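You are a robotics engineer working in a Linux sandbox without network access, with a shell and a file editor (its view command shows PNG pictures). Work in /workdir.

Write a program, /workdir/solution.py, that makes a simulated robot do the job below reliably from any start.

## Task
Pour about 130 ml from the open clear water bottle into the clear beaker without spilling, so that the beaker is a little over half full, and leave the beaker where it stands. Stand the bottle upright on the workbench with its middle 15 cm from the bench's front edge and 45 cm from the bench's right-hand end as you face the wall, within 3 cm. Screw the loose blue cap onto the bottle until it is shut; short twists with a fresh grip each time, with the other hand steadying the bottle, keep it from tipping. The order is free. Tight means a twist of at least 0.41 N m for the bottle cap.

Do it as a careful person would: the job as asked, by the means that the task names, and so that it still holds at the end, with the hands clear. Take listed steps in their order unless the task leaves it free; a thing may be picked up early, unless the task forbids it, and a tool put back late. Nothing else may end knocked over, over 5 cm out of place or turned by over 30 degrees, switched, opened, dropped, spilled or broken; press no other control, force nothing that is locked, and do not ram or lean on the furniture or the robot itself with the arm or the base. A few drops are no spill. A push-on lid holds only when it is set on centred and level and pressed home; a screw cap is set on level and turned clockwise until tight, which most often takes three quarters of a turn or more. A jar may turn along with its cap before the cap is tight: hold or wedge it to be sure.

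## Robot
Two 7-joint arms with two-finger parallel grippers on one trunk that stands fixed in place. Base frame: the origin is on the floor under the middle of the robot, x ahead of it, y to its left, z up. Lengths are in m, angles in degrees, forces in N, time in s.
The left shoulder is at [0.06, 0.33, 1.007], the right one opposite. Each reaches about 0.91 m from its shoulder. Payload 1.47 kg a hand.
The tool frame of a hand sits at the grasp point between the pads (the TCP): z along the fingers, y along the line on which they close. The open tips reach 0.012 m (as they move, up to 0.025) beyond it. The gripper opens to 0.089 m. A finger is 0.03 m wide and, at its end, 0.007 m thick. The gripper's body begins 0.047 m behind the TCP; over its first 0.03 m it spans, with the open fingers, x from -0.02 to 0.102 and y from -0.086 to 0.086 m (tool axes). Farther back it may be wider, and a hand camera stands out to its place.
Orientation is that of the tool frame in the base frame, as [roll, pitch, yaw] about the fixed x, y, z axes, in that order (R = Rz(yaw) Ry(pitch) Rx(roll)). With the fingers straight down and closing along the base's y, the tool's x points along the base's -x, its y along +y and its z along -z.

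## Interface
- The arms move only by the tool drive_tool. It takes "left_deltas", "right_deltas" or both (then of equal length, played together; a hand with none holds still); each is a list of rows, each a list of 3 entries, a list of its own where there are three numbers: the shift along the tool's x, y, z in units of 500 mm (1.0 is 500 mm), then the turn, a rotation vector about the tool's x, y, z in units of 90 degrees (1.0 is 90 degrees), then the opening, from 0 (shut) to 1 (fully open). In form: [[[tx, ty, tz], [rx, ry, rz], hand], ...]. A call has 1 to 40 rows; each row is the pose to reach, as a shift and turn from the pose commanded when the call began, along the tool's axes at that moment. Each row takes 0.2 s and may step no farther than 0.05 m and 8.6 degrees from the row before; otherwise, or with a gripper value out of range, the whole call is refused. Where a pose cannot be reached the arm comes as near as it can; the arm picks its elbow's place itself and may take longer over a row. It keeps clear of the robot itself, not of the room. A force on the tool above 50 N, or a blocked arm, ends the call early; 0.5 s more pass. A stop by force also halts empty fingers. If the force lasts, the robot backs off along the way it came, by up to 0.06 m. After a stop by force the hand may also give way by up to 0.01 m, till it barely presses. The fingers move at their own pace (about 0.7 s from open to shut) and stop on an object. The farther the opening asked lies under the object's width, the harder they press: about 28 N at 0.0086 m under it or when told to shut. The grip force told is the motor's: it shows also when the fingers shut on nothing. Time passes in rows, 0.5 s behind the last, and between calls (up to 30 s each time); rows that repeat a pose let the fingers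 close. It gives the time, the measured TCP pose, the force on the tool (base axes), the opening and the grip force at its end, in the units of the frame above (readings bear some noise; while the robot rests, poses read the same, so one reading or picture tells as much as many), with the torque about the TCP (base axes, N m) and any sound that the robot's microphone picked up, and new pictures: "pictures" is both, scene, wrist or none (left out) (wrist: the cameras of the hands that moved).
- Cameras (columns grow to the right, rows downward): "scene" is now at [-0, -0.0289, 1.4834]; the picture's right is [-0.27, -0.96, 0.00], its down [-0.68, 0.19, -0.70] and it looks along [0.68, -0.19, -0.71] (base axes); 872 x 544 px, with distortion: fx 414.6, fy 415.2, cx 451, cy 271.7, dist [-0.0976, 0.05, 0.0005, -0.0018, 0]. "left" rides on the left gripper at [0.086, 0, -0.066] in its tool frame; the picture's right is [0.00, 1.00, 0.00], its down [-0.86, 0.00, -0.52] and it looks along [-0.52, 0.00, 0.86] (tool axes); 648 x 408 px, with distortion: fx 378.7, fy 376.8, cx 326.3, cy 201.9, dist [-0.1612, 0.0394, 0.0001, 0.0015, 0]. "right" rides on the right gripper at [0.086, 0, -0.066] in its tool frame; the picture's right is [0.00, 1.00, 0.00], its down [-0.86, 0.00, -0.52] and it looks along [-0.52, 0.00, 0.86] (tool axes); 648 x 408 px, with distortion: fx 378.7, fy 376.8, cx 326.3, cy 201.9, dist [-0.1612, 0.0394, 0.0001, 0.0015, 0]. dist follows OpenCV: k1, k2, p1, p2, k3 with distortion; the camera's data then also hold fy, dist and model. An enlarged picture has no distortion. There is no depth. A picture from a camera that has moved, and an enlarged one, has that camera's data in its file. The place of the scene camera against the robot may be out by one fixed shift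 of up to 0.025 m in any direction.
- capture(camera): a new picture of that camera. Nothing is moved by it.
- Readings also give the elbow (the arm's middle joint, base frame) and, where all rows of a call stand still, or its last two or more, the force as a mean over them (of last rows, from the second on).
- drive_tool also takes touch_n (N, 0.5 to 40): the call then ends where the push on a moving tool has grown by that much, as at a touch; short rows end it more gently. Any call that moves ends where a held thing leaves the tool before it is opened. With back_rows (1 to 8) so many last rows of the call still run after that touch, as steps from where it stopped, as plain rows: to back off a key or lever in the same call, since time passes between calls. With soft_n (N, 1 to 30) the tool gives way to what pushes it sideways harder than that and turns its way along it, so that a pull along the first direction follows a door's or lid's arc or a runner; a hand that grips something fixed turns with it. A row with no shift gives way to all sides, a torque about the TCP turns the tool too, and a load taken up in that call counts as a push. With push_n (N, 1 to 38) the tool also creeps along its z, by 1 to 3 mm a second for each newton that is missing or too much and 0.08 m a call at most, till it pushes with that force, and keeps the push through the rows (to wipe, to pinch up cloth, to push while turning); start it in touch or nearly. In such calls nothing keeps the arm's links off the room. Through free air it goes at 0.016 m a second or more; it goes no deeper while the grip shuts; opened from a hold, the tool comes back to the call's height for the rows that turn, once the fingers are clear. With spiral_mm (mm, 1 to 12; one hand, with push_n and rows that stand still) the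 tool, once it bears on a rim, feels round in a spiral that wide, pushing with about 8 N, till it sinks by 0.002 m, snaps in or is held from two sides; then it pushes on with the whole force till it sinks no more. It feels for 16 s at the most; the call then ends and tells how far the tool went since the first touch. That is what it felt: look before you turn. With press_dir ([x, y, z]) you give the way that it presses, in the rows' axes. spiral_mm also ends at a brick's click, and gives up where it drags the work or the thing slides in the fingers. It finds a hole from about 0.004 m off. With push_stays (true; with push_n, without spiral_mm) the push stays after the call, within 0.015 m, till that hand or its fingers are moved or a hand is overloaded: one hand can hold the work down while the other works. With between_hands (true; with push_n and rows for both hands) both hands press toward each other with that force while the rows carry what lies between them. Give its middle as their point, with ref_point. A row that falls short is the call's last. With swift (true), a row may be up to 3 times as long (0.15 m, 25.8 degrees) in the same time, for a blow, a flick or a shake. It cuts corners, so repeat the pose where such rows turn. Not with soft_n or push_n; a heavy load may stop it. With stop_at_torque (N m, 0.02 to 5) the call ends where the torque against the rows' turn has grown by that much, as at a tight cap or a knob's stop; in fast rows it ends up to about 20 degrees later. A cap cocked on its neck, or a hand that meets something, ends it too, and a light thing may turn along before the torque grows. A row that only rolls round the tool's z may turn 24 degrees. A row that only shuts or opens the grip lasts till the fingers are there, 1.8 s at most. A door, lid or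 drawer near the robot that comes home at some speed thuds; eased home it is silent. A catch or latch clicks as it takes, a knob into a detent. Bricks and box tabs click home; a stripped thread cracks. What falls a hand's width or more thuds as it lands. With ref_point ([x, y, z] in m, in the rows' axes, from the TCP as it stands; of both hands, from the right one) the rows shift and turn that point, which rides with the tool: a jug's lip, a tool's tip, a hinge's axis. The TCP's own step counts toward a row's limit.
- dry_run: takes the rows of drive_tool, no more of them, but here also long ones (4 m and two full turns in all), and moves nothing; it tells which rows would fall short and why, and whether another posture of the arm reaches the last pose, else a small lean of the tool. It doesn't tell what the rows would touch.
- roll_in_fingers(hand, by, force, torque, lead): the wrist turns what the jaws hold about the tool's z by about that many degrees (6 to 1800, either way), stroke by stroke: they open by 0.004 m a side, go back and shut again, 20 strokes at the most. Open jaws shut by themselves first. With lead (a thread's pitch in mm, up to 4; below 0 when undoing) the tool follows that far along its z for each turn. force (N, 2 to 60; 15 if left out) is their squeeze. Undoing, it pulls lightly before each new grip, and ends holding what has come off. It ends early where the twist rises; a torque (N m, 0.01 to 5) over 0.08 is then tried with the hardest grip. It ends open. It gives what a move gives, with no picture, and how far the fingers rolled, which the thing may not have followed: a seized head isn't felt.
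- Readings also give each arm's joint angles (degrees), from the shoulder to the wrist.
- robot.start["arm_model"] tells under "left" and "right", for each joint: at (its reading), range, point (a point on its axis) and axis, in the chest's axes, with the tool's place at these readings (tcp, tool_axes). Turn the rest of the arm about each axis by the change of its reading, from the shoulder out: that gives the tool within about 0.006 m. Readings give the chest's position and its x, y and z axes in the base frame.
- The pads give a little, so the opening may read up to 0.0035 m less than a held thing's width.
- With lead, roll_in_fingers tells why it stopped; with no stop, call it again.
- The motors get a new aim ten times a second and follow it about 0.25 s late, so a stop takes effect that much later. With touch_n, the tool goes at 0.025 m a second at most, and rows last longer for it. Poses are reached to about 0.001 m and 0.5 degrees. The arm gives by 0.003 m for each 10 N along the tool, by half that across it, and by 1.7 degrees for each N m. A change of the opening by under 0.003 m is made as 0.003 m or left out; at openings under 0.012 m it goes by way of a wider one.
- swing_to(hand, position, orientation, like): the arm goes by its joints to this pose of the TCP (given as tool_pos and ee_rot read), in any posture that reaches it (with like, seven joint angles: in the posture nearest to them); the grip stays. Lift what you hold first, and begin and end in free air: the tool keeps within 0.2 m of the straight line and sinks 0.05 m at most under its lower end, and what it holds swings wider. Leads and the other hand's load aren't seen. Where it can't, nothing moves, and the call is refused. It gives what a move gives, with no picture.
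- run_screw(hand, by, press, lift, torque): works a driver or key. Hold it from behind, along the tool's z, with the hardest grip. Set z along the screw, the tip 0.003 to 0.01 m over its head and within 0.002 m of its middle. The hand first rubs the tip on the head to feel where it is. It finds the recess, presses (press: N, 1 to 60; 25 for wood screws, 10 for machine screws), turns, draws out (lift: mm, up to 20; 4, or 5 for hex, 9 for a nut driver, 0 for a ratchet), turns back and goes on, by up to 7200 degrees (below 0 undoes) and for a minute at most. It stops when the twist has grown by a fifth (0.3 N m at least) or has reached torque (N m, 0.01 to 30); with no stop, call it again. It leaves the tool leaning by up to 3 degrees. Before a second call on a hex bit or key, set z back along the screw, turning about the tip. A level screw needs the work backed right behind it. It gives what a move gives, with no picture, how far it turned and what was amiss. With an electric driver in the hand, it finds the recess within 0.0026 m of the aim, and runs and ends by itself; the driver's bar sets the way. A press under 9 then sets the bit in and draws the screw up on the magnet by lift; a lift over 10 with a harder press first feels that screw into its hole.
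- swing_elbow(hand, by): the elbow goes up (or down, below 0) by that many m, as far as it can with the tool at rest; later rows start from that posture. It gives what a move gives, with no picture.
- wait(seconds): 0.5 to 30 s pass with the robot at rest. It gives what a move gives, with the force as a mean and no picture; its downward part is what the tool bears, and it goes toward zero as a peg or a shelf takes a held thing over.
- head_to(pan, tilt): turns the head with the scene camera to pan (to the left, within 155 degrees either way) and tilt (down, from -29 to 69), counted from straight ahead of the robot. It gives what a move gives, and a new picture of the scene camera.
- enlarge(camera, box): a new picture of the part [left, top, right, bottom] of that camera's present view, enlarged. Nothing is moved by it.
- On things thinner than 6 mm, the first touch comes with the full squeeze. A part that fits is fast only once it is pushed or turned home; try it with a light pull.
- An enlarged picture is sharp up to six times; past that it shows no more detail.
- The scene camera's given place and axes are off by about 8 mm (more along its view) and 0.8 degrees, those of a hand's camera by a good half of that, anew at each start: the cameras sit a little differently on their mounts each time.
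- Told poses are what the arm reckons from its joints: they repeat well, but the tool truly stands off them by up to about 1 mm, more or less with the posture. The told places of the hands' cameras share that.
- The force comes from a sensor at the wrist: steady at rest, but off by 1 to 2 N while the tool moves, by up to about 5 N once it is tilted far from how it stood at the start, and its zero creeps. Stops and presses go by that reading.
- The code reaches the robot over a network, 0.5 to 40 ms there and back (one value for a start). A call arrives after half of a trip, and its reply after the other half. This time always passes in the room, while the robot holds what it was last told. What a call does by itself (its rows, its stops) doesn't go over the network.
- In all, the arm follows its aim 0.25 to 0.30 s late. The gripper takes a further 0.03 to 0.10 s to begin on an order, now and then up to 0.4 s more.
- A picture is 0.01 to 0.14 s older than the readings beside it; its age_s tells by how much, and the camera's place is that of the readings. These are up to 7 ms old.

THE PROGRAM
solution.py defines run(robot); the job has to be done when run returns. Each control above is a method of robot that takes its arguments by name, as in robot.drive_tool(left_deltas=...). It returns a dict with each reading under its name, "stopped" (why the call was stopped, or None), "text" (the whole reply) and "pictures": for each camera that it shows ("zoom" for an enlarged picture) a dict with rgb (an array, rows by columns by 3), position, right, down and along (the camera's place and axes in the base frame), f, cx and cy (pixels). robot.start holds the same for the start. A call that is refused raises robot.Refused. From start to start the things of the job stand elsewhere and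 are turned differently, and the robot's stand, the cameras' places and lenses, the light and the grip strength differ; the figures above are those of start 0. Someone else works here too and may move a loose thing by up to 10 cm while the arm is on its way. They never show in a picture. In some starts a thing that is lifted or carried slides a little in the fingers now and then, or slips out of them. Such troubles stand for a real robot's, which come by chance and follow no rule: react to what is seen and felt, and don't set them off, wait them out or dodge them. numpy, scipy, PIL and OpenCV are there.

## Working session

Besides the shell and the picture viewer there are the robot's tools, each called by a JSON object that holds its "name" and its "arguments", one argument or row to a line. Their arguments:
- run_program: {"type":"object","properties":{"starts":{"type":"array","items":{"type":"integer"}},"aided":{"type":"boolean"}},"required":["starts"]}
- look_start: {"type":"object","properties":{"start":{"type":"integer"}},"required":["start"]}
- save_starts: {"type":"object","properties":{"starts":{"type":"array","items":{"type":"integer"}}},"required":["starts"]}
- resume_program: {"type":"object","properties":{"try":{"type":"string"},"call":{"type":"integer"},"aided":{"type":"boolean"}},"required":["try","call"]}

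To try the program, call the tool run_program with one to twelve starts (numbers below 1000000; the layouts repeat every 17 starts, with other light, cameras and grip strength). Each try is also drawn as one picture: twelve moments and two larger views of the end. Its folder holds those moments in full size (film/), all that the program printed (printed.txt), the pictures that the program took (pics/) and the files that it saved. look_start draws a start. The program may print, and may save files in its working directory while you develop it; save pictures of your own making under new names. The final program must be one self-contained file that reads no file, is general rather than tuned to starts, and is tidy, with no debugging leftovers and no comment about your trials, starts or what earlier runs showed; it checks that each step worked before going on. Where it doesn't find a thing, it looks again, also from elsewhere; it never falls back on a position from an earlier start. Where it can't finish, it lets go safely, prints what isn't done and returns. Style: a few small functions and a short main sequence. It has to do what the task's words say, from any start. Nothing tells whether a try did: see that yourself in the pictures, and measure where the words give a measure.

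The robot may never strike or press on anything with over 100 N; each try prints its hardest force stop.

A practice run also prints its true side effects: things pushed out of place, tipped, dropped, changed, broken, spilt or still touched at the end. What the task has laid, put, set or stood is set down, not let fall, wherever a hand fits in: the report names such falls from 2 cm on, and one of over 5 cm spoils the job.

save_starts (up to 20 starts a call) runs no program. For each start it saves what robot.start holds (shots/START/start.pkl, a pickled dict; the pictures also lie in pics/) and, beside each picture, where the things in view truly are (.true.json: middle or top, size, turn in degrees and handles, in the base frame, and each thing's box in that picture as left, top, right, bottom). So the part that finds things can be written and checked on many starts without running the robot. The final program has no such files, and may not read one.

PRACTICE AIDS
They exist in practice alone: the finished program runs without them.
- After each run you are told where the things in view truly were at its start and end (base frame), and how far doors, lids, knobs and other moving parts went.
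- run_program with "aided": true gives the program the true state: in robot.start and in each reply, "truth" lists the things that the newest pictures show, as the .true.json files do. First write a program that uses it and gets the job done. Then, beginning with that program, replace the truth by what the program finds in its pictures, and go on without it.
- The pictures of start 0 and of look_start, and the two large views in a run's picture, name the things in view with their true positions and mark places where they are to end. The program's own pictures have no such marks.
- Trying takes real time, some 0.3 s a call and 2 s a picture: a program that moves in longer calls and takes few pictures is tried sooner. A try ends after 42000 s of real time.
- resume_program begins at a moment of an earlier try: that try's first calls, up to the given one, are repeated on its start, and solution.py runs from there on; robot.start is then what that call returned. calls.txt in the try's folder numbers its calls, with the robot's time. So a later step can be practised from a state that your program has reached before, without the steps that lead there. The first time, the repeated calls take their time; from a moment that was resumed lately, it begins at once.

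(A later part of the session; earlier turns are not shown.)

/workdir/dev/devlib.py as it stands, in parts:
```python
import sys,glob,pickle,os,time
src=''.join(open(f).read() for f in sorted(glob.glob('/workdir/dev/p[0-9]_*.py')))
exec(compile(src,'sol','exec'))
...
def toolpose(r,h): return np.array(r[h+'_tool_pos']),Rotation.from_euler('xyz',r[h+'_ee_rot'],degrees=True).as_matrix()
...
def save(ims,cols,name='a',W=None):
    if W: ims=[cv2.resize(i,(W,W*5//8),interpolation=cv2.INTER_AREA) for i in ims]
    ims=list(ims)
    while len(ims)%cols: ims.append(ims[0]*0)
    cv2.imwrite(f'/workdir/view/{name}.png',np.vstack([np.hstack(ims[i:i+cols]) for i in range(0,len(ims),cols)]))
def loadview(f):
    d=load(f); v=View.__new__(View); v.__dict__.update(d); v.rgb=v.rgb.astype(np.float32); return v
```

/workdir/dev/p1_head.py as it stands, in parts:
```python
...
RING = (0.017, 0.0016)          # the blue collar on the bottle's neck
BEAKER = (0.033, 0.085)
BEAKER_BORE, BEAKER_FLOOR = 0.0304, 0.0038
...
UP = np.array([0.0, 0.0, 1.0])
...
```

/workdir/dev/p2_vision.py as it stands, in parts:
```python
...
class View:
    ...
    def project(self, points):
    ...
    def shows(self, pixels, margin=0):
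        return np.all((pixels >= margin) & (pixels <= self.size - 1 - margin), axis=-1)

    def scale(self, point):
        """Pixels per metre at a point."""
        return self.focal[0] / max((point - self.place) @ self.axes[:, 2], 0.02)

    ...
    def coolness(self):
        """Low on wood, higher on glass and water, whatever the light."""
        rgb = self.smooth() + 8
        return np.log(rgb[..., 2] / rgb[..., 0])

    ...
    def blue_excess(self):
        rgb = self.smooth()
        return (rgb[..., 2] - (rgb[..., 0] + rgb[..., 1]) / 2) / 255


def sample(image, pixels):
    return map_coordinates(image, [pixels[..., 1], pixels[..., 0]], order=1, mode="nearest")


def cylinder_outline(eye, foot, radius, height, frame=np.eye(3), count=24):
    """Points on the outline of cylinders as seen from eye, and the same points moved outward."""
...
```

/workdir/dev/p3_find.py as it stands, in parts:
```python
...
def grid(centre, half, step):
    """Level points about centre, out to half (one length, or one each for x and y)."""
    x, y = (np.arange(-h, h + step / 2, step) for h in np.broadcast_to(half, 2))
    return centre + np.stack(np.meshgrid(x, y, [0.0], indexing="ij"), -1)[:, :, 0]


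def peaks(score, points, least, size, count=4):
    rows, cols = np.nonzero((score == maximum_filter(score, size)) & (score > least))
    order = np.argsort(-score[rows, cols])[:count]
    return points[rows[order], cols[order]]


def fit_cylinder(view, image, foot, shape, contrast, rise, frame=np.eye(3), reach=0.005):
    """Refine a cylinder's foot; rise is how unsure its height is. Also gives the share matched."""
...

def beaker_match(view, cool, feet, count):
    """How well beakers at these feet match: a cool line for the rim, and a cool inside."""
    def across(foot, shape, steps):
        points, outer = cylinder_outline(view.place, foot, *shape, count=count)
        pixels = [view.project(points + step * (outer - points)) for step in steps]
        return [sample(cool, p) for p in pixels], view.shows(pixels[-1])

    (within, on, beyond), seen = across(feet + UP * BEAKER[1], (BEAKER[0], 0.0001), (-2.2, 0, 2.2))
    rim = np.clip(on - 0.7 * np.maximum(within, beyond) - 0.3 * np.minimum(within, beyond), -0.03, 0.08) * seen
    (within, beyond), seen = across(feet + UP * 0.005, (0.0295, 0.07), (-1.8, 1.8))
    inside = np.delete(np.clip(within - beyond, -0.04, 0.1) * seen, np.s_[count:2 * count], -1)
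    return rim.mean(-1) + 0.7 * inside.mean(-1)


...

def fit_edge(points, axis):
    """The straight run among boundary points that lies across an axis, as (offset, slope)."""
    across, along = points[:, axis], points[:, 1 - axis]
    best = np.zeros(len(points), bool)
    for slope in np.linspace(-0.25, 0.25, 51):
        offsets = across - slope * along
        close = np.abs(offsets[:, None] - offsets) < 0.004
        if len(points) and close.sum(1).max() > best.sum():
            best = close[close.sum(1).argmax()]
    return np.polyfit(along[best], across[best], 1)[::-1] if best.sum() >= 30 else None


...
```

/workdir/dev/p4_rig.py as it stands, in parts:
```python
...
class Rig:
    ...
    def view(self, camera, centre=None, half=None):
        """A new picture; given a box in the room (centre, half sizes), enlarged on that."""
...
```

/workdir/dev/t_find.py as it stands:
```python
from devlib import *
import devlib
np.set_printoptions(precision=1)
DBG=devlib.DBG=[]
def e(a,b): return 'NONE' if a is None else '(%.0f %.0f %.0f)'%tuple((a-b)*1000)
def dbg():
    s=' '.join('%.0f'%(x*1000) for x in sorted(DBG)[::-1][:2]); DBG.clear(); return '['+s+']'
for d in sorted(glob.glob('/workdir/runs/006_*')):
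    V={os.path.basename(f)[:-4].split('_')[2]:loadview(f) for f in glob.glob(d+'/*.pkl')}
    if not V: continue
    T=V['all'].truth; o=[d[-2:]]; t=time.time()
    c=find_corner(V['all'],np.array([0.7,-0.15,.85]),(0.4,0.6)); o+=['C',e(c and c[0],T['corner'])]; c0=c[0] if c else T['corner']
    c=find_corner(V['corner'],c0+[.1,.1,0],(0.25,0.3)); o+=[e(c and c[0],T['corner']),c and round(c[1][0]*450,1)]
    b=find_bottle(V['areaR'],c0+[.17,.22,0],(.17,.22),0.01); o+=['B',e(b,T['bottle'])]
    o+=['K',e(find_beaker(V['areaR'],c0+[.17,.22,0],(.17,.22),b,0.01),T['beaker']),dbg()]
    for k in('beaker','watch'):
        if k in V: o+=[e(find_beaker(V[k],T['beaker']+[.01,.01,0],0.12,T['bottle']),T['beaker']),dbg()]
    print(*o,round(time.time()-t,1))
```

```bash
cd /workdir; for s in 25 18 21; do cut -c1-260 runs/007_start$s/log.txt; done; cat > /tmp/m.py <<'E'
import sys; sys.path.insert(0,'/workdir/dev')
from devlib import *
ims=[]
for k in ['wide','thick']:
    v=loadview(glob.glob(f'/workdir/runs/007_start25/*_{k}.pkl')[0]); p,R=toolpose(v.r,'right')
    # rectify onto the plane x = tool x
    ys=np.arange(.15,-.15,-.0005); zs=np.arange(.33,-.04,-.0005); P=p+np.stack(np.broadcast_arrays(0*ys[None],ys[None],zs[:,None]),-1)
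    u=v.project(P).astype(np.float32); im=cv2.remap(v.rgb[:,:,::-1].astype(np.uint8),u[...,0],u[...,1],cv2.INTER_LINEAR)
    for y in range(-140,141,20):
        x=300-2*y; cv2.line(im,(x,0),(x,740),(0,255,0) if y else (0,0,255),1); cv2.putText(im,str(y),(x-12,735),0,.35,(0,255,255),1)
    for z in range(0,321,40): cv2.line(im,(0,660-2*z),(600,660-2*z),(0,255,0),1); cv2.putText(im,str(z),(2,658-2*z),0,.4,(0,255,255),1)
    ims.append(im)
save(ims,2)
E
python3 /tmp/m.py
```

```text
park left t 5.7 [0.4198, 0.42, 1.1998] q [-14, -15, 0, 94, 0, 101, 106] F [0.0, -0.1, 0.0] g 0.0889 
park right t 19.6 [0.3789, -0.4797, 1.1497] q [29, -30, -37, 108, -18, 97, -116] F [0.1, 0.2, 0.1] g 0.0889 
[np.True_, np.True_] [array([-1.647 ,  1.1706,  0.5073]), array([-0.6377,  0.7525,  2.7711])]
corner right t 25.3 [0.4691, -0.1698, 1.1511] q [43, -6, -20, 92, -2, 93, -112] F [0.0, 0.1, 0.1] g 0.0889 
corner [2.5015 0.1085 0.    ] [ -0.8462 449.9992   0.    ]
side right t 30.8 [0.4803, -0.1502, 1.1403] q [31, -34, 7, 151, -115, 47, 129] F [-0.2, -0.1, -1.5] g 0.0889 
-60 every row is in reach 
-50 every row is in reach 
-40 every row is in reach 
-30 every row is in reach 
-20 every row is in reach 
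-10 every row is in reach 
0 right hand would fall short: row 1 (row 1: joint 5, 7 at its end (1 is at the shoulder); short by 0.021 m and 3.0 degrees; another posture of the arm reaches the last pose) ['right hand would fall short']
b1 right t 35.1 [0.5938, 0.0656, 1.0208] q [35, 18, 14, 117, -131, 60, 144] F [0.0, -0.4, -1.7] g 0.0889 
park left t 5.7 [0.4197, 0.4201, 1.2003] q [-13, -15, -1, 94, 0, 102, 106] F [0.0, -0.4, 0.2] g 0.0888 
park right t 9.4 [0.3802, -0.4802, 1.1497] q [39, -34, -42, 107, -22, 99, -112] F [0.5, 0.0, -0.2] g 0.0888 
[np.True_, np.True_] [array([ 0.682 ,  0.427 , -1.8293]), array([ 6.2443, -4.3597, -4.114 ])]
corner right t 14.0 [0.4211, -0.27, 1.1495] q [53, -24, -32, 106, -12, 95, -112] F [0.2, -0.2, -0.1] g 0.0888 
corner [3.2988 1.3125 0.    ] [ -1.6296 449.997    0.    ]
side right t 19.4 [0.4798, -0.1499, 1.1397] q [32, -34, 7, 151, -114, 48, 129] F [2.1, -2.6, -1.0] g 0.0888 
-60 every row is in reach 
-50 every row is in reach 
-40 every row is in reach 
-30 every row is in reach 
-20 every row is in reach 
-10 every row is in reach 
0 right hand would fall short: row 1 (row 1: joint 5, 7 at its end (1 is at the shoulder); short by 0.019 m and 3.0 degrees; another posture of the arm reaches the last pose) ['right hand would fall short']
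b1 right t 21.6 [0.4725, -0.0524, 1.0203] q [36, -9, 16, 150, -122, 64, 150] F [2.5, -2.9, -0.7] g 0.0888 
park left t 5.6 [0.4202, 0.4198, 1.1998] q [-13, -15, -1, 94, 0, 101, 106] F [-0.1, -0.1, -0.1] g 0.0888 
park right t 9.3 [0.3795, -0.48, 1.15] q [38, -34, -42, 107, -22, 99, -112] F [0.1, 0.3, 0.0] g 0.0888 
[np.True_, np.True_] [array([ 4.3664,  0.7208, -1.2997]), array([ 2.4032, -2.3276, -0.6578])]
corner right t 14.7 [0.5226, -0.1718, 1.1497] q [52, 6, -36, 81, 3, 94, -118] F [0.3, -0.3, -0.2] g 0.0888 
corner [ 2.592  -1.7072  0.    ] [ -1.1184 449.9986   0.    ]
side right t 20.3 [0.4801, -0.1498, 1.1399] q [31, -34, 7, 151, -115, 47, 129] F [0.4, -0.2, -0.8] g 0.0888 
-60 every row is in reach 
-50 every row is in reach 
-40 every row is in reach 
-30 every row is in reach 
-20 every row is in reach 
-10 every row is in reach 
0 right hand would fall short: row 1 (row 1: joint 5, 7 at its end (1 is at the shoulder); short by 0.02 m and 3.0 degrees; another posture of the arm reaches the last pose) ['right hand would fall short']
b1 right t 22.9 [0.518, -0.0014, 1.021] q [36, 2, 15, 138, -127, 64, 149] F [0.9, 0.1, -0.6] g 0.0888 
```

View /workdir/view/a.png

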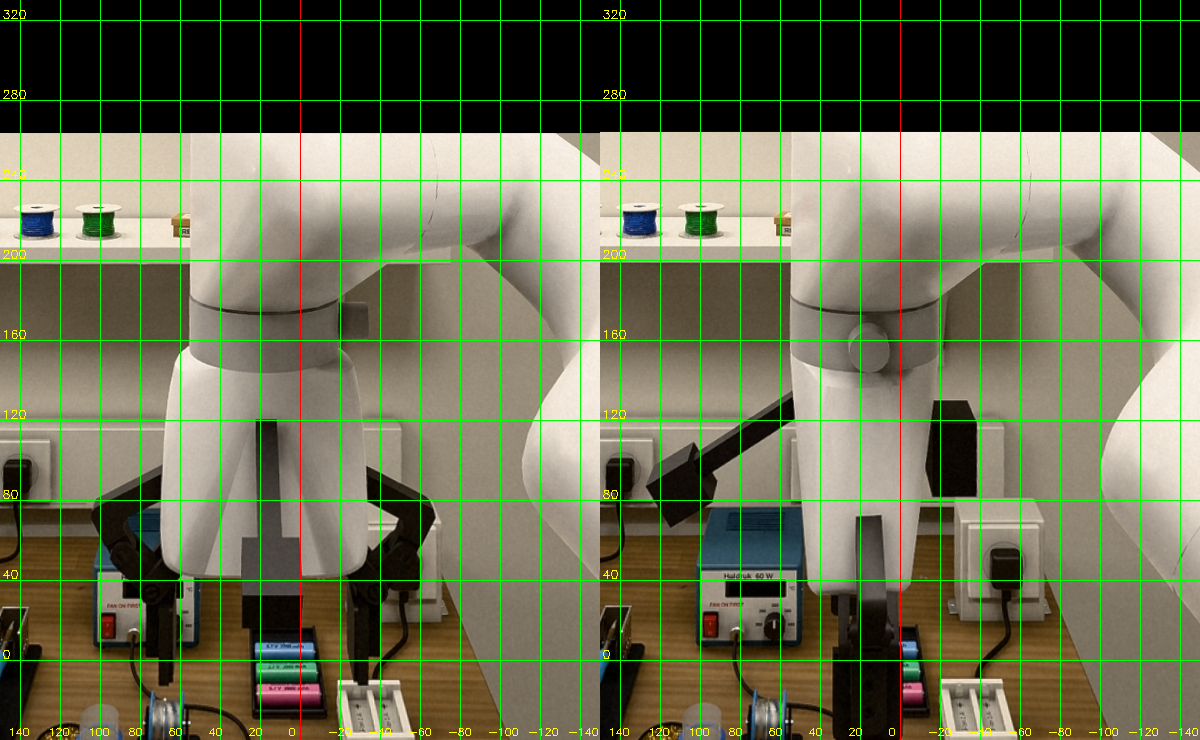

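```bash
cd /workdir/dev; python3 - <<'E'
s=open('p3_find.py').read()
a=s.index('def beaker_match'); b=s.index('def fit_edge')
new='''def find_held(view, foot, frame, shape, slides):
    """The foot of a blue thing in the fingers, which may have slid from foot by one of slides."""
    blue = view.blue_excess()
    points, outer = cylinder_outline(view.place, foot + slides, *shape, frame, 12)
    within, beyond = (view.project(points + step * (outer - points)) for step in (-0.8, 0.8))
    score = (np.clip(sample(blue, within) - sample(blue, beyond), -0.1, 0.1) * view.shows(beyond)).mean(-1)
    foot, share = fit_cylinder(view, blue, foot + slides[score.argmax()], shape, 0.03, 0.01, frame, 0.0015)
    DBG.append(share)
    return foot if share > 0.4 else None


def beaker_match(view, cool, feet, count):
    """How well beakers at these feet match: in having a cool line for a rim, and a cool inside."""
    def across(foot, shape, steps):
        points, outer = cylinder_outline(view.place, foot, *shape, count=count)
        pixels = [view.project(points + step * (outer - points)) for step in steps]
        return [sample(cool, p) for p in pixels], view.shows(pixels[-1])

    (within, on, beyond), seen = across(feet + UP * BEAKER[1], (BEAKER[0], 0.0001), (-2.2, 0, 2.2))
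    rim = np.clip(on - 0.7 * np.maximum(within, beyond) - 0.3 * np.minimum(within, beyond), -0.03, 0.08) * seen
    (within, beyond), seen = across(feet + UP * 0.006, (0.029, 0.07), (-2.5, 2.5))
    inside = np.delete(np.clip(within - beyond, -0.04, 0.1) * seen, np.s_[count:2 * count], -1)
    return rim.mean(-1) + 0.6 * inside.mean(-1)


def find_beaker(view, centre, half, bottle=None):
    """The beaker's foot: glass is less warm in colour than the wood behind it."""
    cool = view.coolness()
    feet = grid(centre, half, 0.003)
    score = beaker_match(view, cv2.GaussianBlur(cool, (0, 0), 0.0007 * view.scale(centre)), feet, 10)
    if bottle is not None:
        body = view.project(bottle + np.linspace(0.02, 0.16, 15)[:, None] * UP)
        gap = np.linalg.norm(view.project(feet + UP * 0.04)[:, :, None] - body, axis=-1).min(-1)
        score[gap < 0.025 * view.scale(bottle)] = 0
    best, found = 0.06, None
    for foot in peaks(score, feet, 0.01, 9):
        for step in (0.001, 0.0003):
            near = grid(foot, 5 * step, step).reshape(-1, 3)
            match = beaker_match(view, cool, near, 24)
            foot = near[match.argmax()]
        DBG.append(match.max())
        if match.max() > best:
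            best, found = match.max(), foot
    return found


'''
s=s[:a]+new+s[b:]
open('p3_find.py','w').write(s)
s=open('p1_head.py').read().replace('BEAKER = (0.033, 0.085)','BEAKER = (0.0328, 0.085)')
open('p1_head.py','w').write(s)
s=open('t_find.py').read().replace(",b,0.01),T['beaker'])",",b),T['beaker'])").replace("('beaker','watch')","('beaker','watch','b1')")
open('t_find.py','w').write(s)
E
python3 t_find.py; cat ../runs/004_start3/printed.txt | cut -c1-220 | tail -30
```

```text
17 C (4 -26 0) (4 -3 0) -1.7 B (2 -25 -7) K (-2 -26 0) [126 42] (1 -1 0) [104 44] (-3 0 0) [70 26] NONE [46 29] 1.3
21 C (-20 -18 0) (2 1 0) -0.5 B (-19 -14 -0) K (-21 -19 0) [99 45] (-1 2 0) [108 48] (-6 5 0) [63 35] 0.9
22 C (8 15 0) (1 -3 0) 0.9 B (11 10 -6) K (1 12 0) [136 39] (-1 2 0) [110 36] (2 -4 0) [74 35] (-2 3 0) [124 26] 1.0
23 C (-12 -2 0) (-0 -2 0) 0.9 B (-6 -9 -8) K (-17 -7 0) [116 44] (-2 1 0) [114 50] (-1 1 0) [74 37] NONE [20 17] 1.0
24 C (5 20 0) (-2 -3 0) -0.0 B (11 12 -6) K (-0 14 0) [130 54] (-5 1 0) [109 41] (3 -4 0) [125 31] NONE [50 33] 1.1
25 C (12 23 0) (0 -4 0) -0.0 B (12 22 -0) K (9 21 0) [135 53] NONE [49 34] (1 -1 0) [125 42] NONE [24 18] 1.1
28 C (-4 10 0) (3 -1 0) 0.6 B (-2 3 -6) K (-9 5 0) [114 51] (0 0 0) [112 41] (-0 1 0) [127 38] (-1 -2 0) [90 41] 1.0
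31 C (-0 18 0) (1 -1 0) -1.1 B (13 8 -18) K (-8 10 0) [96 55] (-1 -0 0) [112 50] (-2 1 0) [138 47] (-1 1 0) [66 21] 1.0
```

```bash
cd /workdir/dev; python3 - <<'E'
s=open('p3_find.py').read()
s=s.replace("""        for step in (0.001, 0.0003):
            near = grid(foot, 5 * step, step).reshape(-1, 3)
""","""        for reach, step in ((0.018, 0.001), (0.0015, 0.0003)):
            near = grid(foot, reach, step).reshape(-1, 3)
""")
open('p3_find.py','w').write(s)
E
python3 t_find.py; cat ../runs/004_start3/log.txt 2>/dev/null | cut -c1-220 | tail -22; tail -25 ../runs/004_start3/calls.txt | cut -c1-200
```

```text
17 C (4 -26 0) (4 -3 0) -1.7 B (2 -25 -7) K (-2 -26 0) [126 42] (-0 -1 0) [109 44] (-3 0 0) [70 28] NONE [46 29] 1.9
21 C (-20 -18 0) (2 1 0) -0.5 B (-19 -14 -0) K (-21 -19 0) [99 50] (-1 2 0) [108 48] (-6 5 0) [63 42] 1.4
22 C (8 15 0) (1 -3 0) 0.9 B (11 10 -6) K (1 12 0) [136 39] (-1 2 0) [110 36] (2 -4 0) [74 35] (-2 3 0) [124 27] 1.7
23 C (-12 -2 0) (-0 -2 0) 0.9 B (-6 -9 -8) K (-17 -7 0) [116 44] (-2 1 0) [114 51] (-1 1 0) [74 37] NONE [22 22] 1.7
24 C (5 20 0) (-2 -3 0) -0.0 B (11 12 -6) K (-0 14 0) [130 115] (-5 1 0) [109 51] (3 -4 0) [125 31] NONE [50 33] 1.7
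25 C (12 23 0) (0 -4 0) -0.0 B (12 22 -0) K (9 21 0) [135 53] (-0 -1 0) [107 107] (1 -1 0) [125 42] NONE [47 31] 1.7
28 C (-4 10 0) (3 -1 0) 0.6 B (-2 3 -6) K (-9 5 0) [114 51] (0 0 0) [112 44] (-0 1 0) [127 39] (-1 -2 0) [90 50] 1.7
31 C (-0 18 0) (1 -1 0) -1.1 B (13 8 -18) K (-8 10 0) [96 55] (-1 -0 0) [112 112] (-2 1 0) [138 47] (-1 1 0) [66 40] 1.7
cal t 14.2 [0.5497, 0.1508, 1.1501] [-179.8, 10.0, -139.9] q [144.6, -17.7, -105.7, 79.1, -26.7, 93.1, -104.3] F [-0.5, -0.6, -0.1] T [0.06, -0.09, -0.01] g 0.0887 0.2 None
cal t 16.4 [0.5858, 0.1163, 1.1502] [179.0, 24.1, -118.5] q [175.2, -44.2, -95.2, 54.9, -72.5, 121.3, -73.2] F [-0.4, -0.4, 0.1] T [0.05, -0.04, 0.0] g 0.0887 0.0 None
cal t 19.6 [0.5998, 0.2998, 1.1014] [179.8, 35.1, -170.2] q [108.0, -65.7, -59.1, 115.0, -85.2, 88.1, -119.1] F [0.0, -0.4, 0.2] T [0.06, 0.01, 0.05] g 0.0887 0.1 None
cal t 22.3 [0.55, 0.2499, 1.0998] [-179.9, -9.8, 179.8] q [138.1, -56.5, -73.5, 71.9, -52.9, 120.5, -135.5] F [0.0, 0.1, 0.0] T [-0.02, -0.02, 0.0] g 0.0887 0.1 None
{'stopped': None, 'text': 'left hand would fall short: row 1, 2 (row 1: joint 1 at its end (1 is at the shoulder); short by 0.005 m and 0.0 degrees; no clear posture reaches the last pose from here)', 'left hand would fa
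{'stopped': None, 'text': 'every row is in reach', 'every row is in reach': '', 'truth': [{'name': 'water bottle', 'centre': [0.612, -0.022, 0.944], 'size': [0.066, 0.066, 0.188], 'yaw': -17.0, 'tilt': 0, 'foot_top_z': [
set t 38.5 [0.6099, 0.1305, 0.9427] [73.1, -90.0, 131.7] q [26.6, 33.0, 20.7, 110.0, -157.3, 57.3, 155.3] F [0.2, 0.2, -0.8] T [0.06, -0.08, -0.03] g 0.0629 27.7 stopped in row 7 (right hand): the force on the tool chang
steady t 42.2 [0.6096, 0.1295, 0.9251] [-127.2, -90.0, -27.9] q [26.8, 35.1, 20.5, 110.1, -158.4, 59.3, 156.1] F [-0.7, -0.5, 0.3] T [0.04, -0.03, 0.0] g 0.0629 28.6 None
touch t 52.4 [0.6903, 0.1795, 0.8724] [-180.0, 0.2, -180.0] q [152.7, -75.0, -92.0, 70.8, -75.4, 92.9, -136.4] F [-0.4, -0.1, 0.3] T [0.03, -0.03, 0.0] g 0.0527 0.0 stopped in row 20 (left hand): the force on the tool ch
capgrip t 56.2 [0.6898, 0.1796, 0.8757] [180.0, -0.2, -180.0] q [153.2, -74.8, -91.9, 69.9, -74.9, 93.6, -136.7] F [-0.1, -0.5, 0.3] T [0.07, -0.02, -0.01] g 0.0335 27.8 None
hover t 60.3 [0.6102, 0.1305, 1.0848] [-179.8, 0.3, -180.0] q [157.9, -54.5, -85.1, 62.5, -59.3, 108.9, -132.7] F [-0.1, 0.1, 0.0] T [-0.01, -0.03, 0.0] g 0.0335 27.8 None
[{'name': 'water bottle', 'centre': [0.61, 0.13, 0.944], 'size': [0.066, 0.066, 0.188], 'yaw': -3.0, 'tilt': 0, 'foot_top_z': [0.85, 1.038]}, {'name': 'beaker', 'centre': [0.608, -0.163, 0.893], 'size': [0.068, 0.066, 0.
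on t 64.5 [0.6095, 0.1298, 1.0636] [-179.8, 0.2, 179.9] q [155.2, -56.0, -84.7, 67.6, -59.4, 106.2, -131.2] F [-0.1, 0.2, 0.3] T [-0.01, -0.04, 0.01] g 0.0335 28.2 stopped in row 18 (left hand): the force on the tool cha
 t 64.5 [0.6097, 0.1295, 0.925] [36.6, -90.0, 168.2] q [26.8, 35.1, 20.5, 110.1, -158.4, 59.4, 156.2] F [-0.2, -0.2, 0.0] T [0.05, -0.05, -0.01] g 0.0629 28.2 None
roll t 99.1 [0.6102, 0.13, 1.0616] [179.6, 0.1, -29.4] q [156.2, -43.5, -103.2, 68.7, -42.1, 96.7, 12.9] F [-0.1, -0.3, -0.6] T [0.06, -0.03, -0.01] g 0.0499 0.1 the twist at the wrist rose to the torque asked for
 t 99.1 [0.6096, 0.1295, 0.9251] [-133.9, -90.0, -21.2] q [26.7, 35.1, 20.5, 110.1, -158.4, 59.3, 156.2] F [-0.3, -0.1, 0.4] T [0.02, -0.02, -0.03] g 0.0629 27.8 the twist at the wrist rose to the torque asked for
['fingers rolled: 253.0', 'strokes: 4', 'stopped: the twist at the wrist rose to the torque asked for']
['left_mean force', 'right_mean force', 'fingers rolled', 'strokes']
roll t 111.0 [0.6106, 0.1298, 1.0626] [179.7, -0.1, -33.8] q [156.1, -44.0, -102.2, 68.6, -42.9, 97.0, 8.9] F [-0.3, -0.2, 0.1] T [0.04, -0.06, -0.01] g 0.0493 0.1 the twist at the wrist rose to the torque asked for
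 t 111.0 [0.6097, 0.1295, 0.9251] [48.8, -89.9, 156.1] q [26.7, 35.1, 20.5, 110.1, -158.4, 59.4, 156.1] F [-0.2, -0.4, 0.4] T [0.02, -0.06, -0.03] g 0.0629 27.2 the twist at the wrist rose to the torque asked for
['fingers rolled: 1.0', 'strokes: 2', 'stopped: the twist at the wrist rose to the torque asked for']
['left_mean force', 'right_mean force', 'fingers rolled', 'strokes']
33 52.4 s drive_tool
34 52.4 s capture
35 54.1 s drive_tool
36 56.2 s drive_tool
37 56.2 s capture
38 58.8 s drive_tool
39 58.8 s capture
40 60.3 s drive_tool
41 60.3 s capture
42 60.3 s capture
43 64.5 s drive_tool
44 64.5 s capture
45 99.1 s roll_in_fingers
46 99.1 s capture
47 99.1 s capture
48 99.1 s enlarge
49 111.0 s roll_in_fingers
50 111.0 s capture
51 118.6 s drive_tool
52 118.6 s capture
53 122.1 s drive_tool
54 123.4 s drive_tool
55 125.2 s drive_tool
56 125.2 s capture
57 125.2 s enlarge
```

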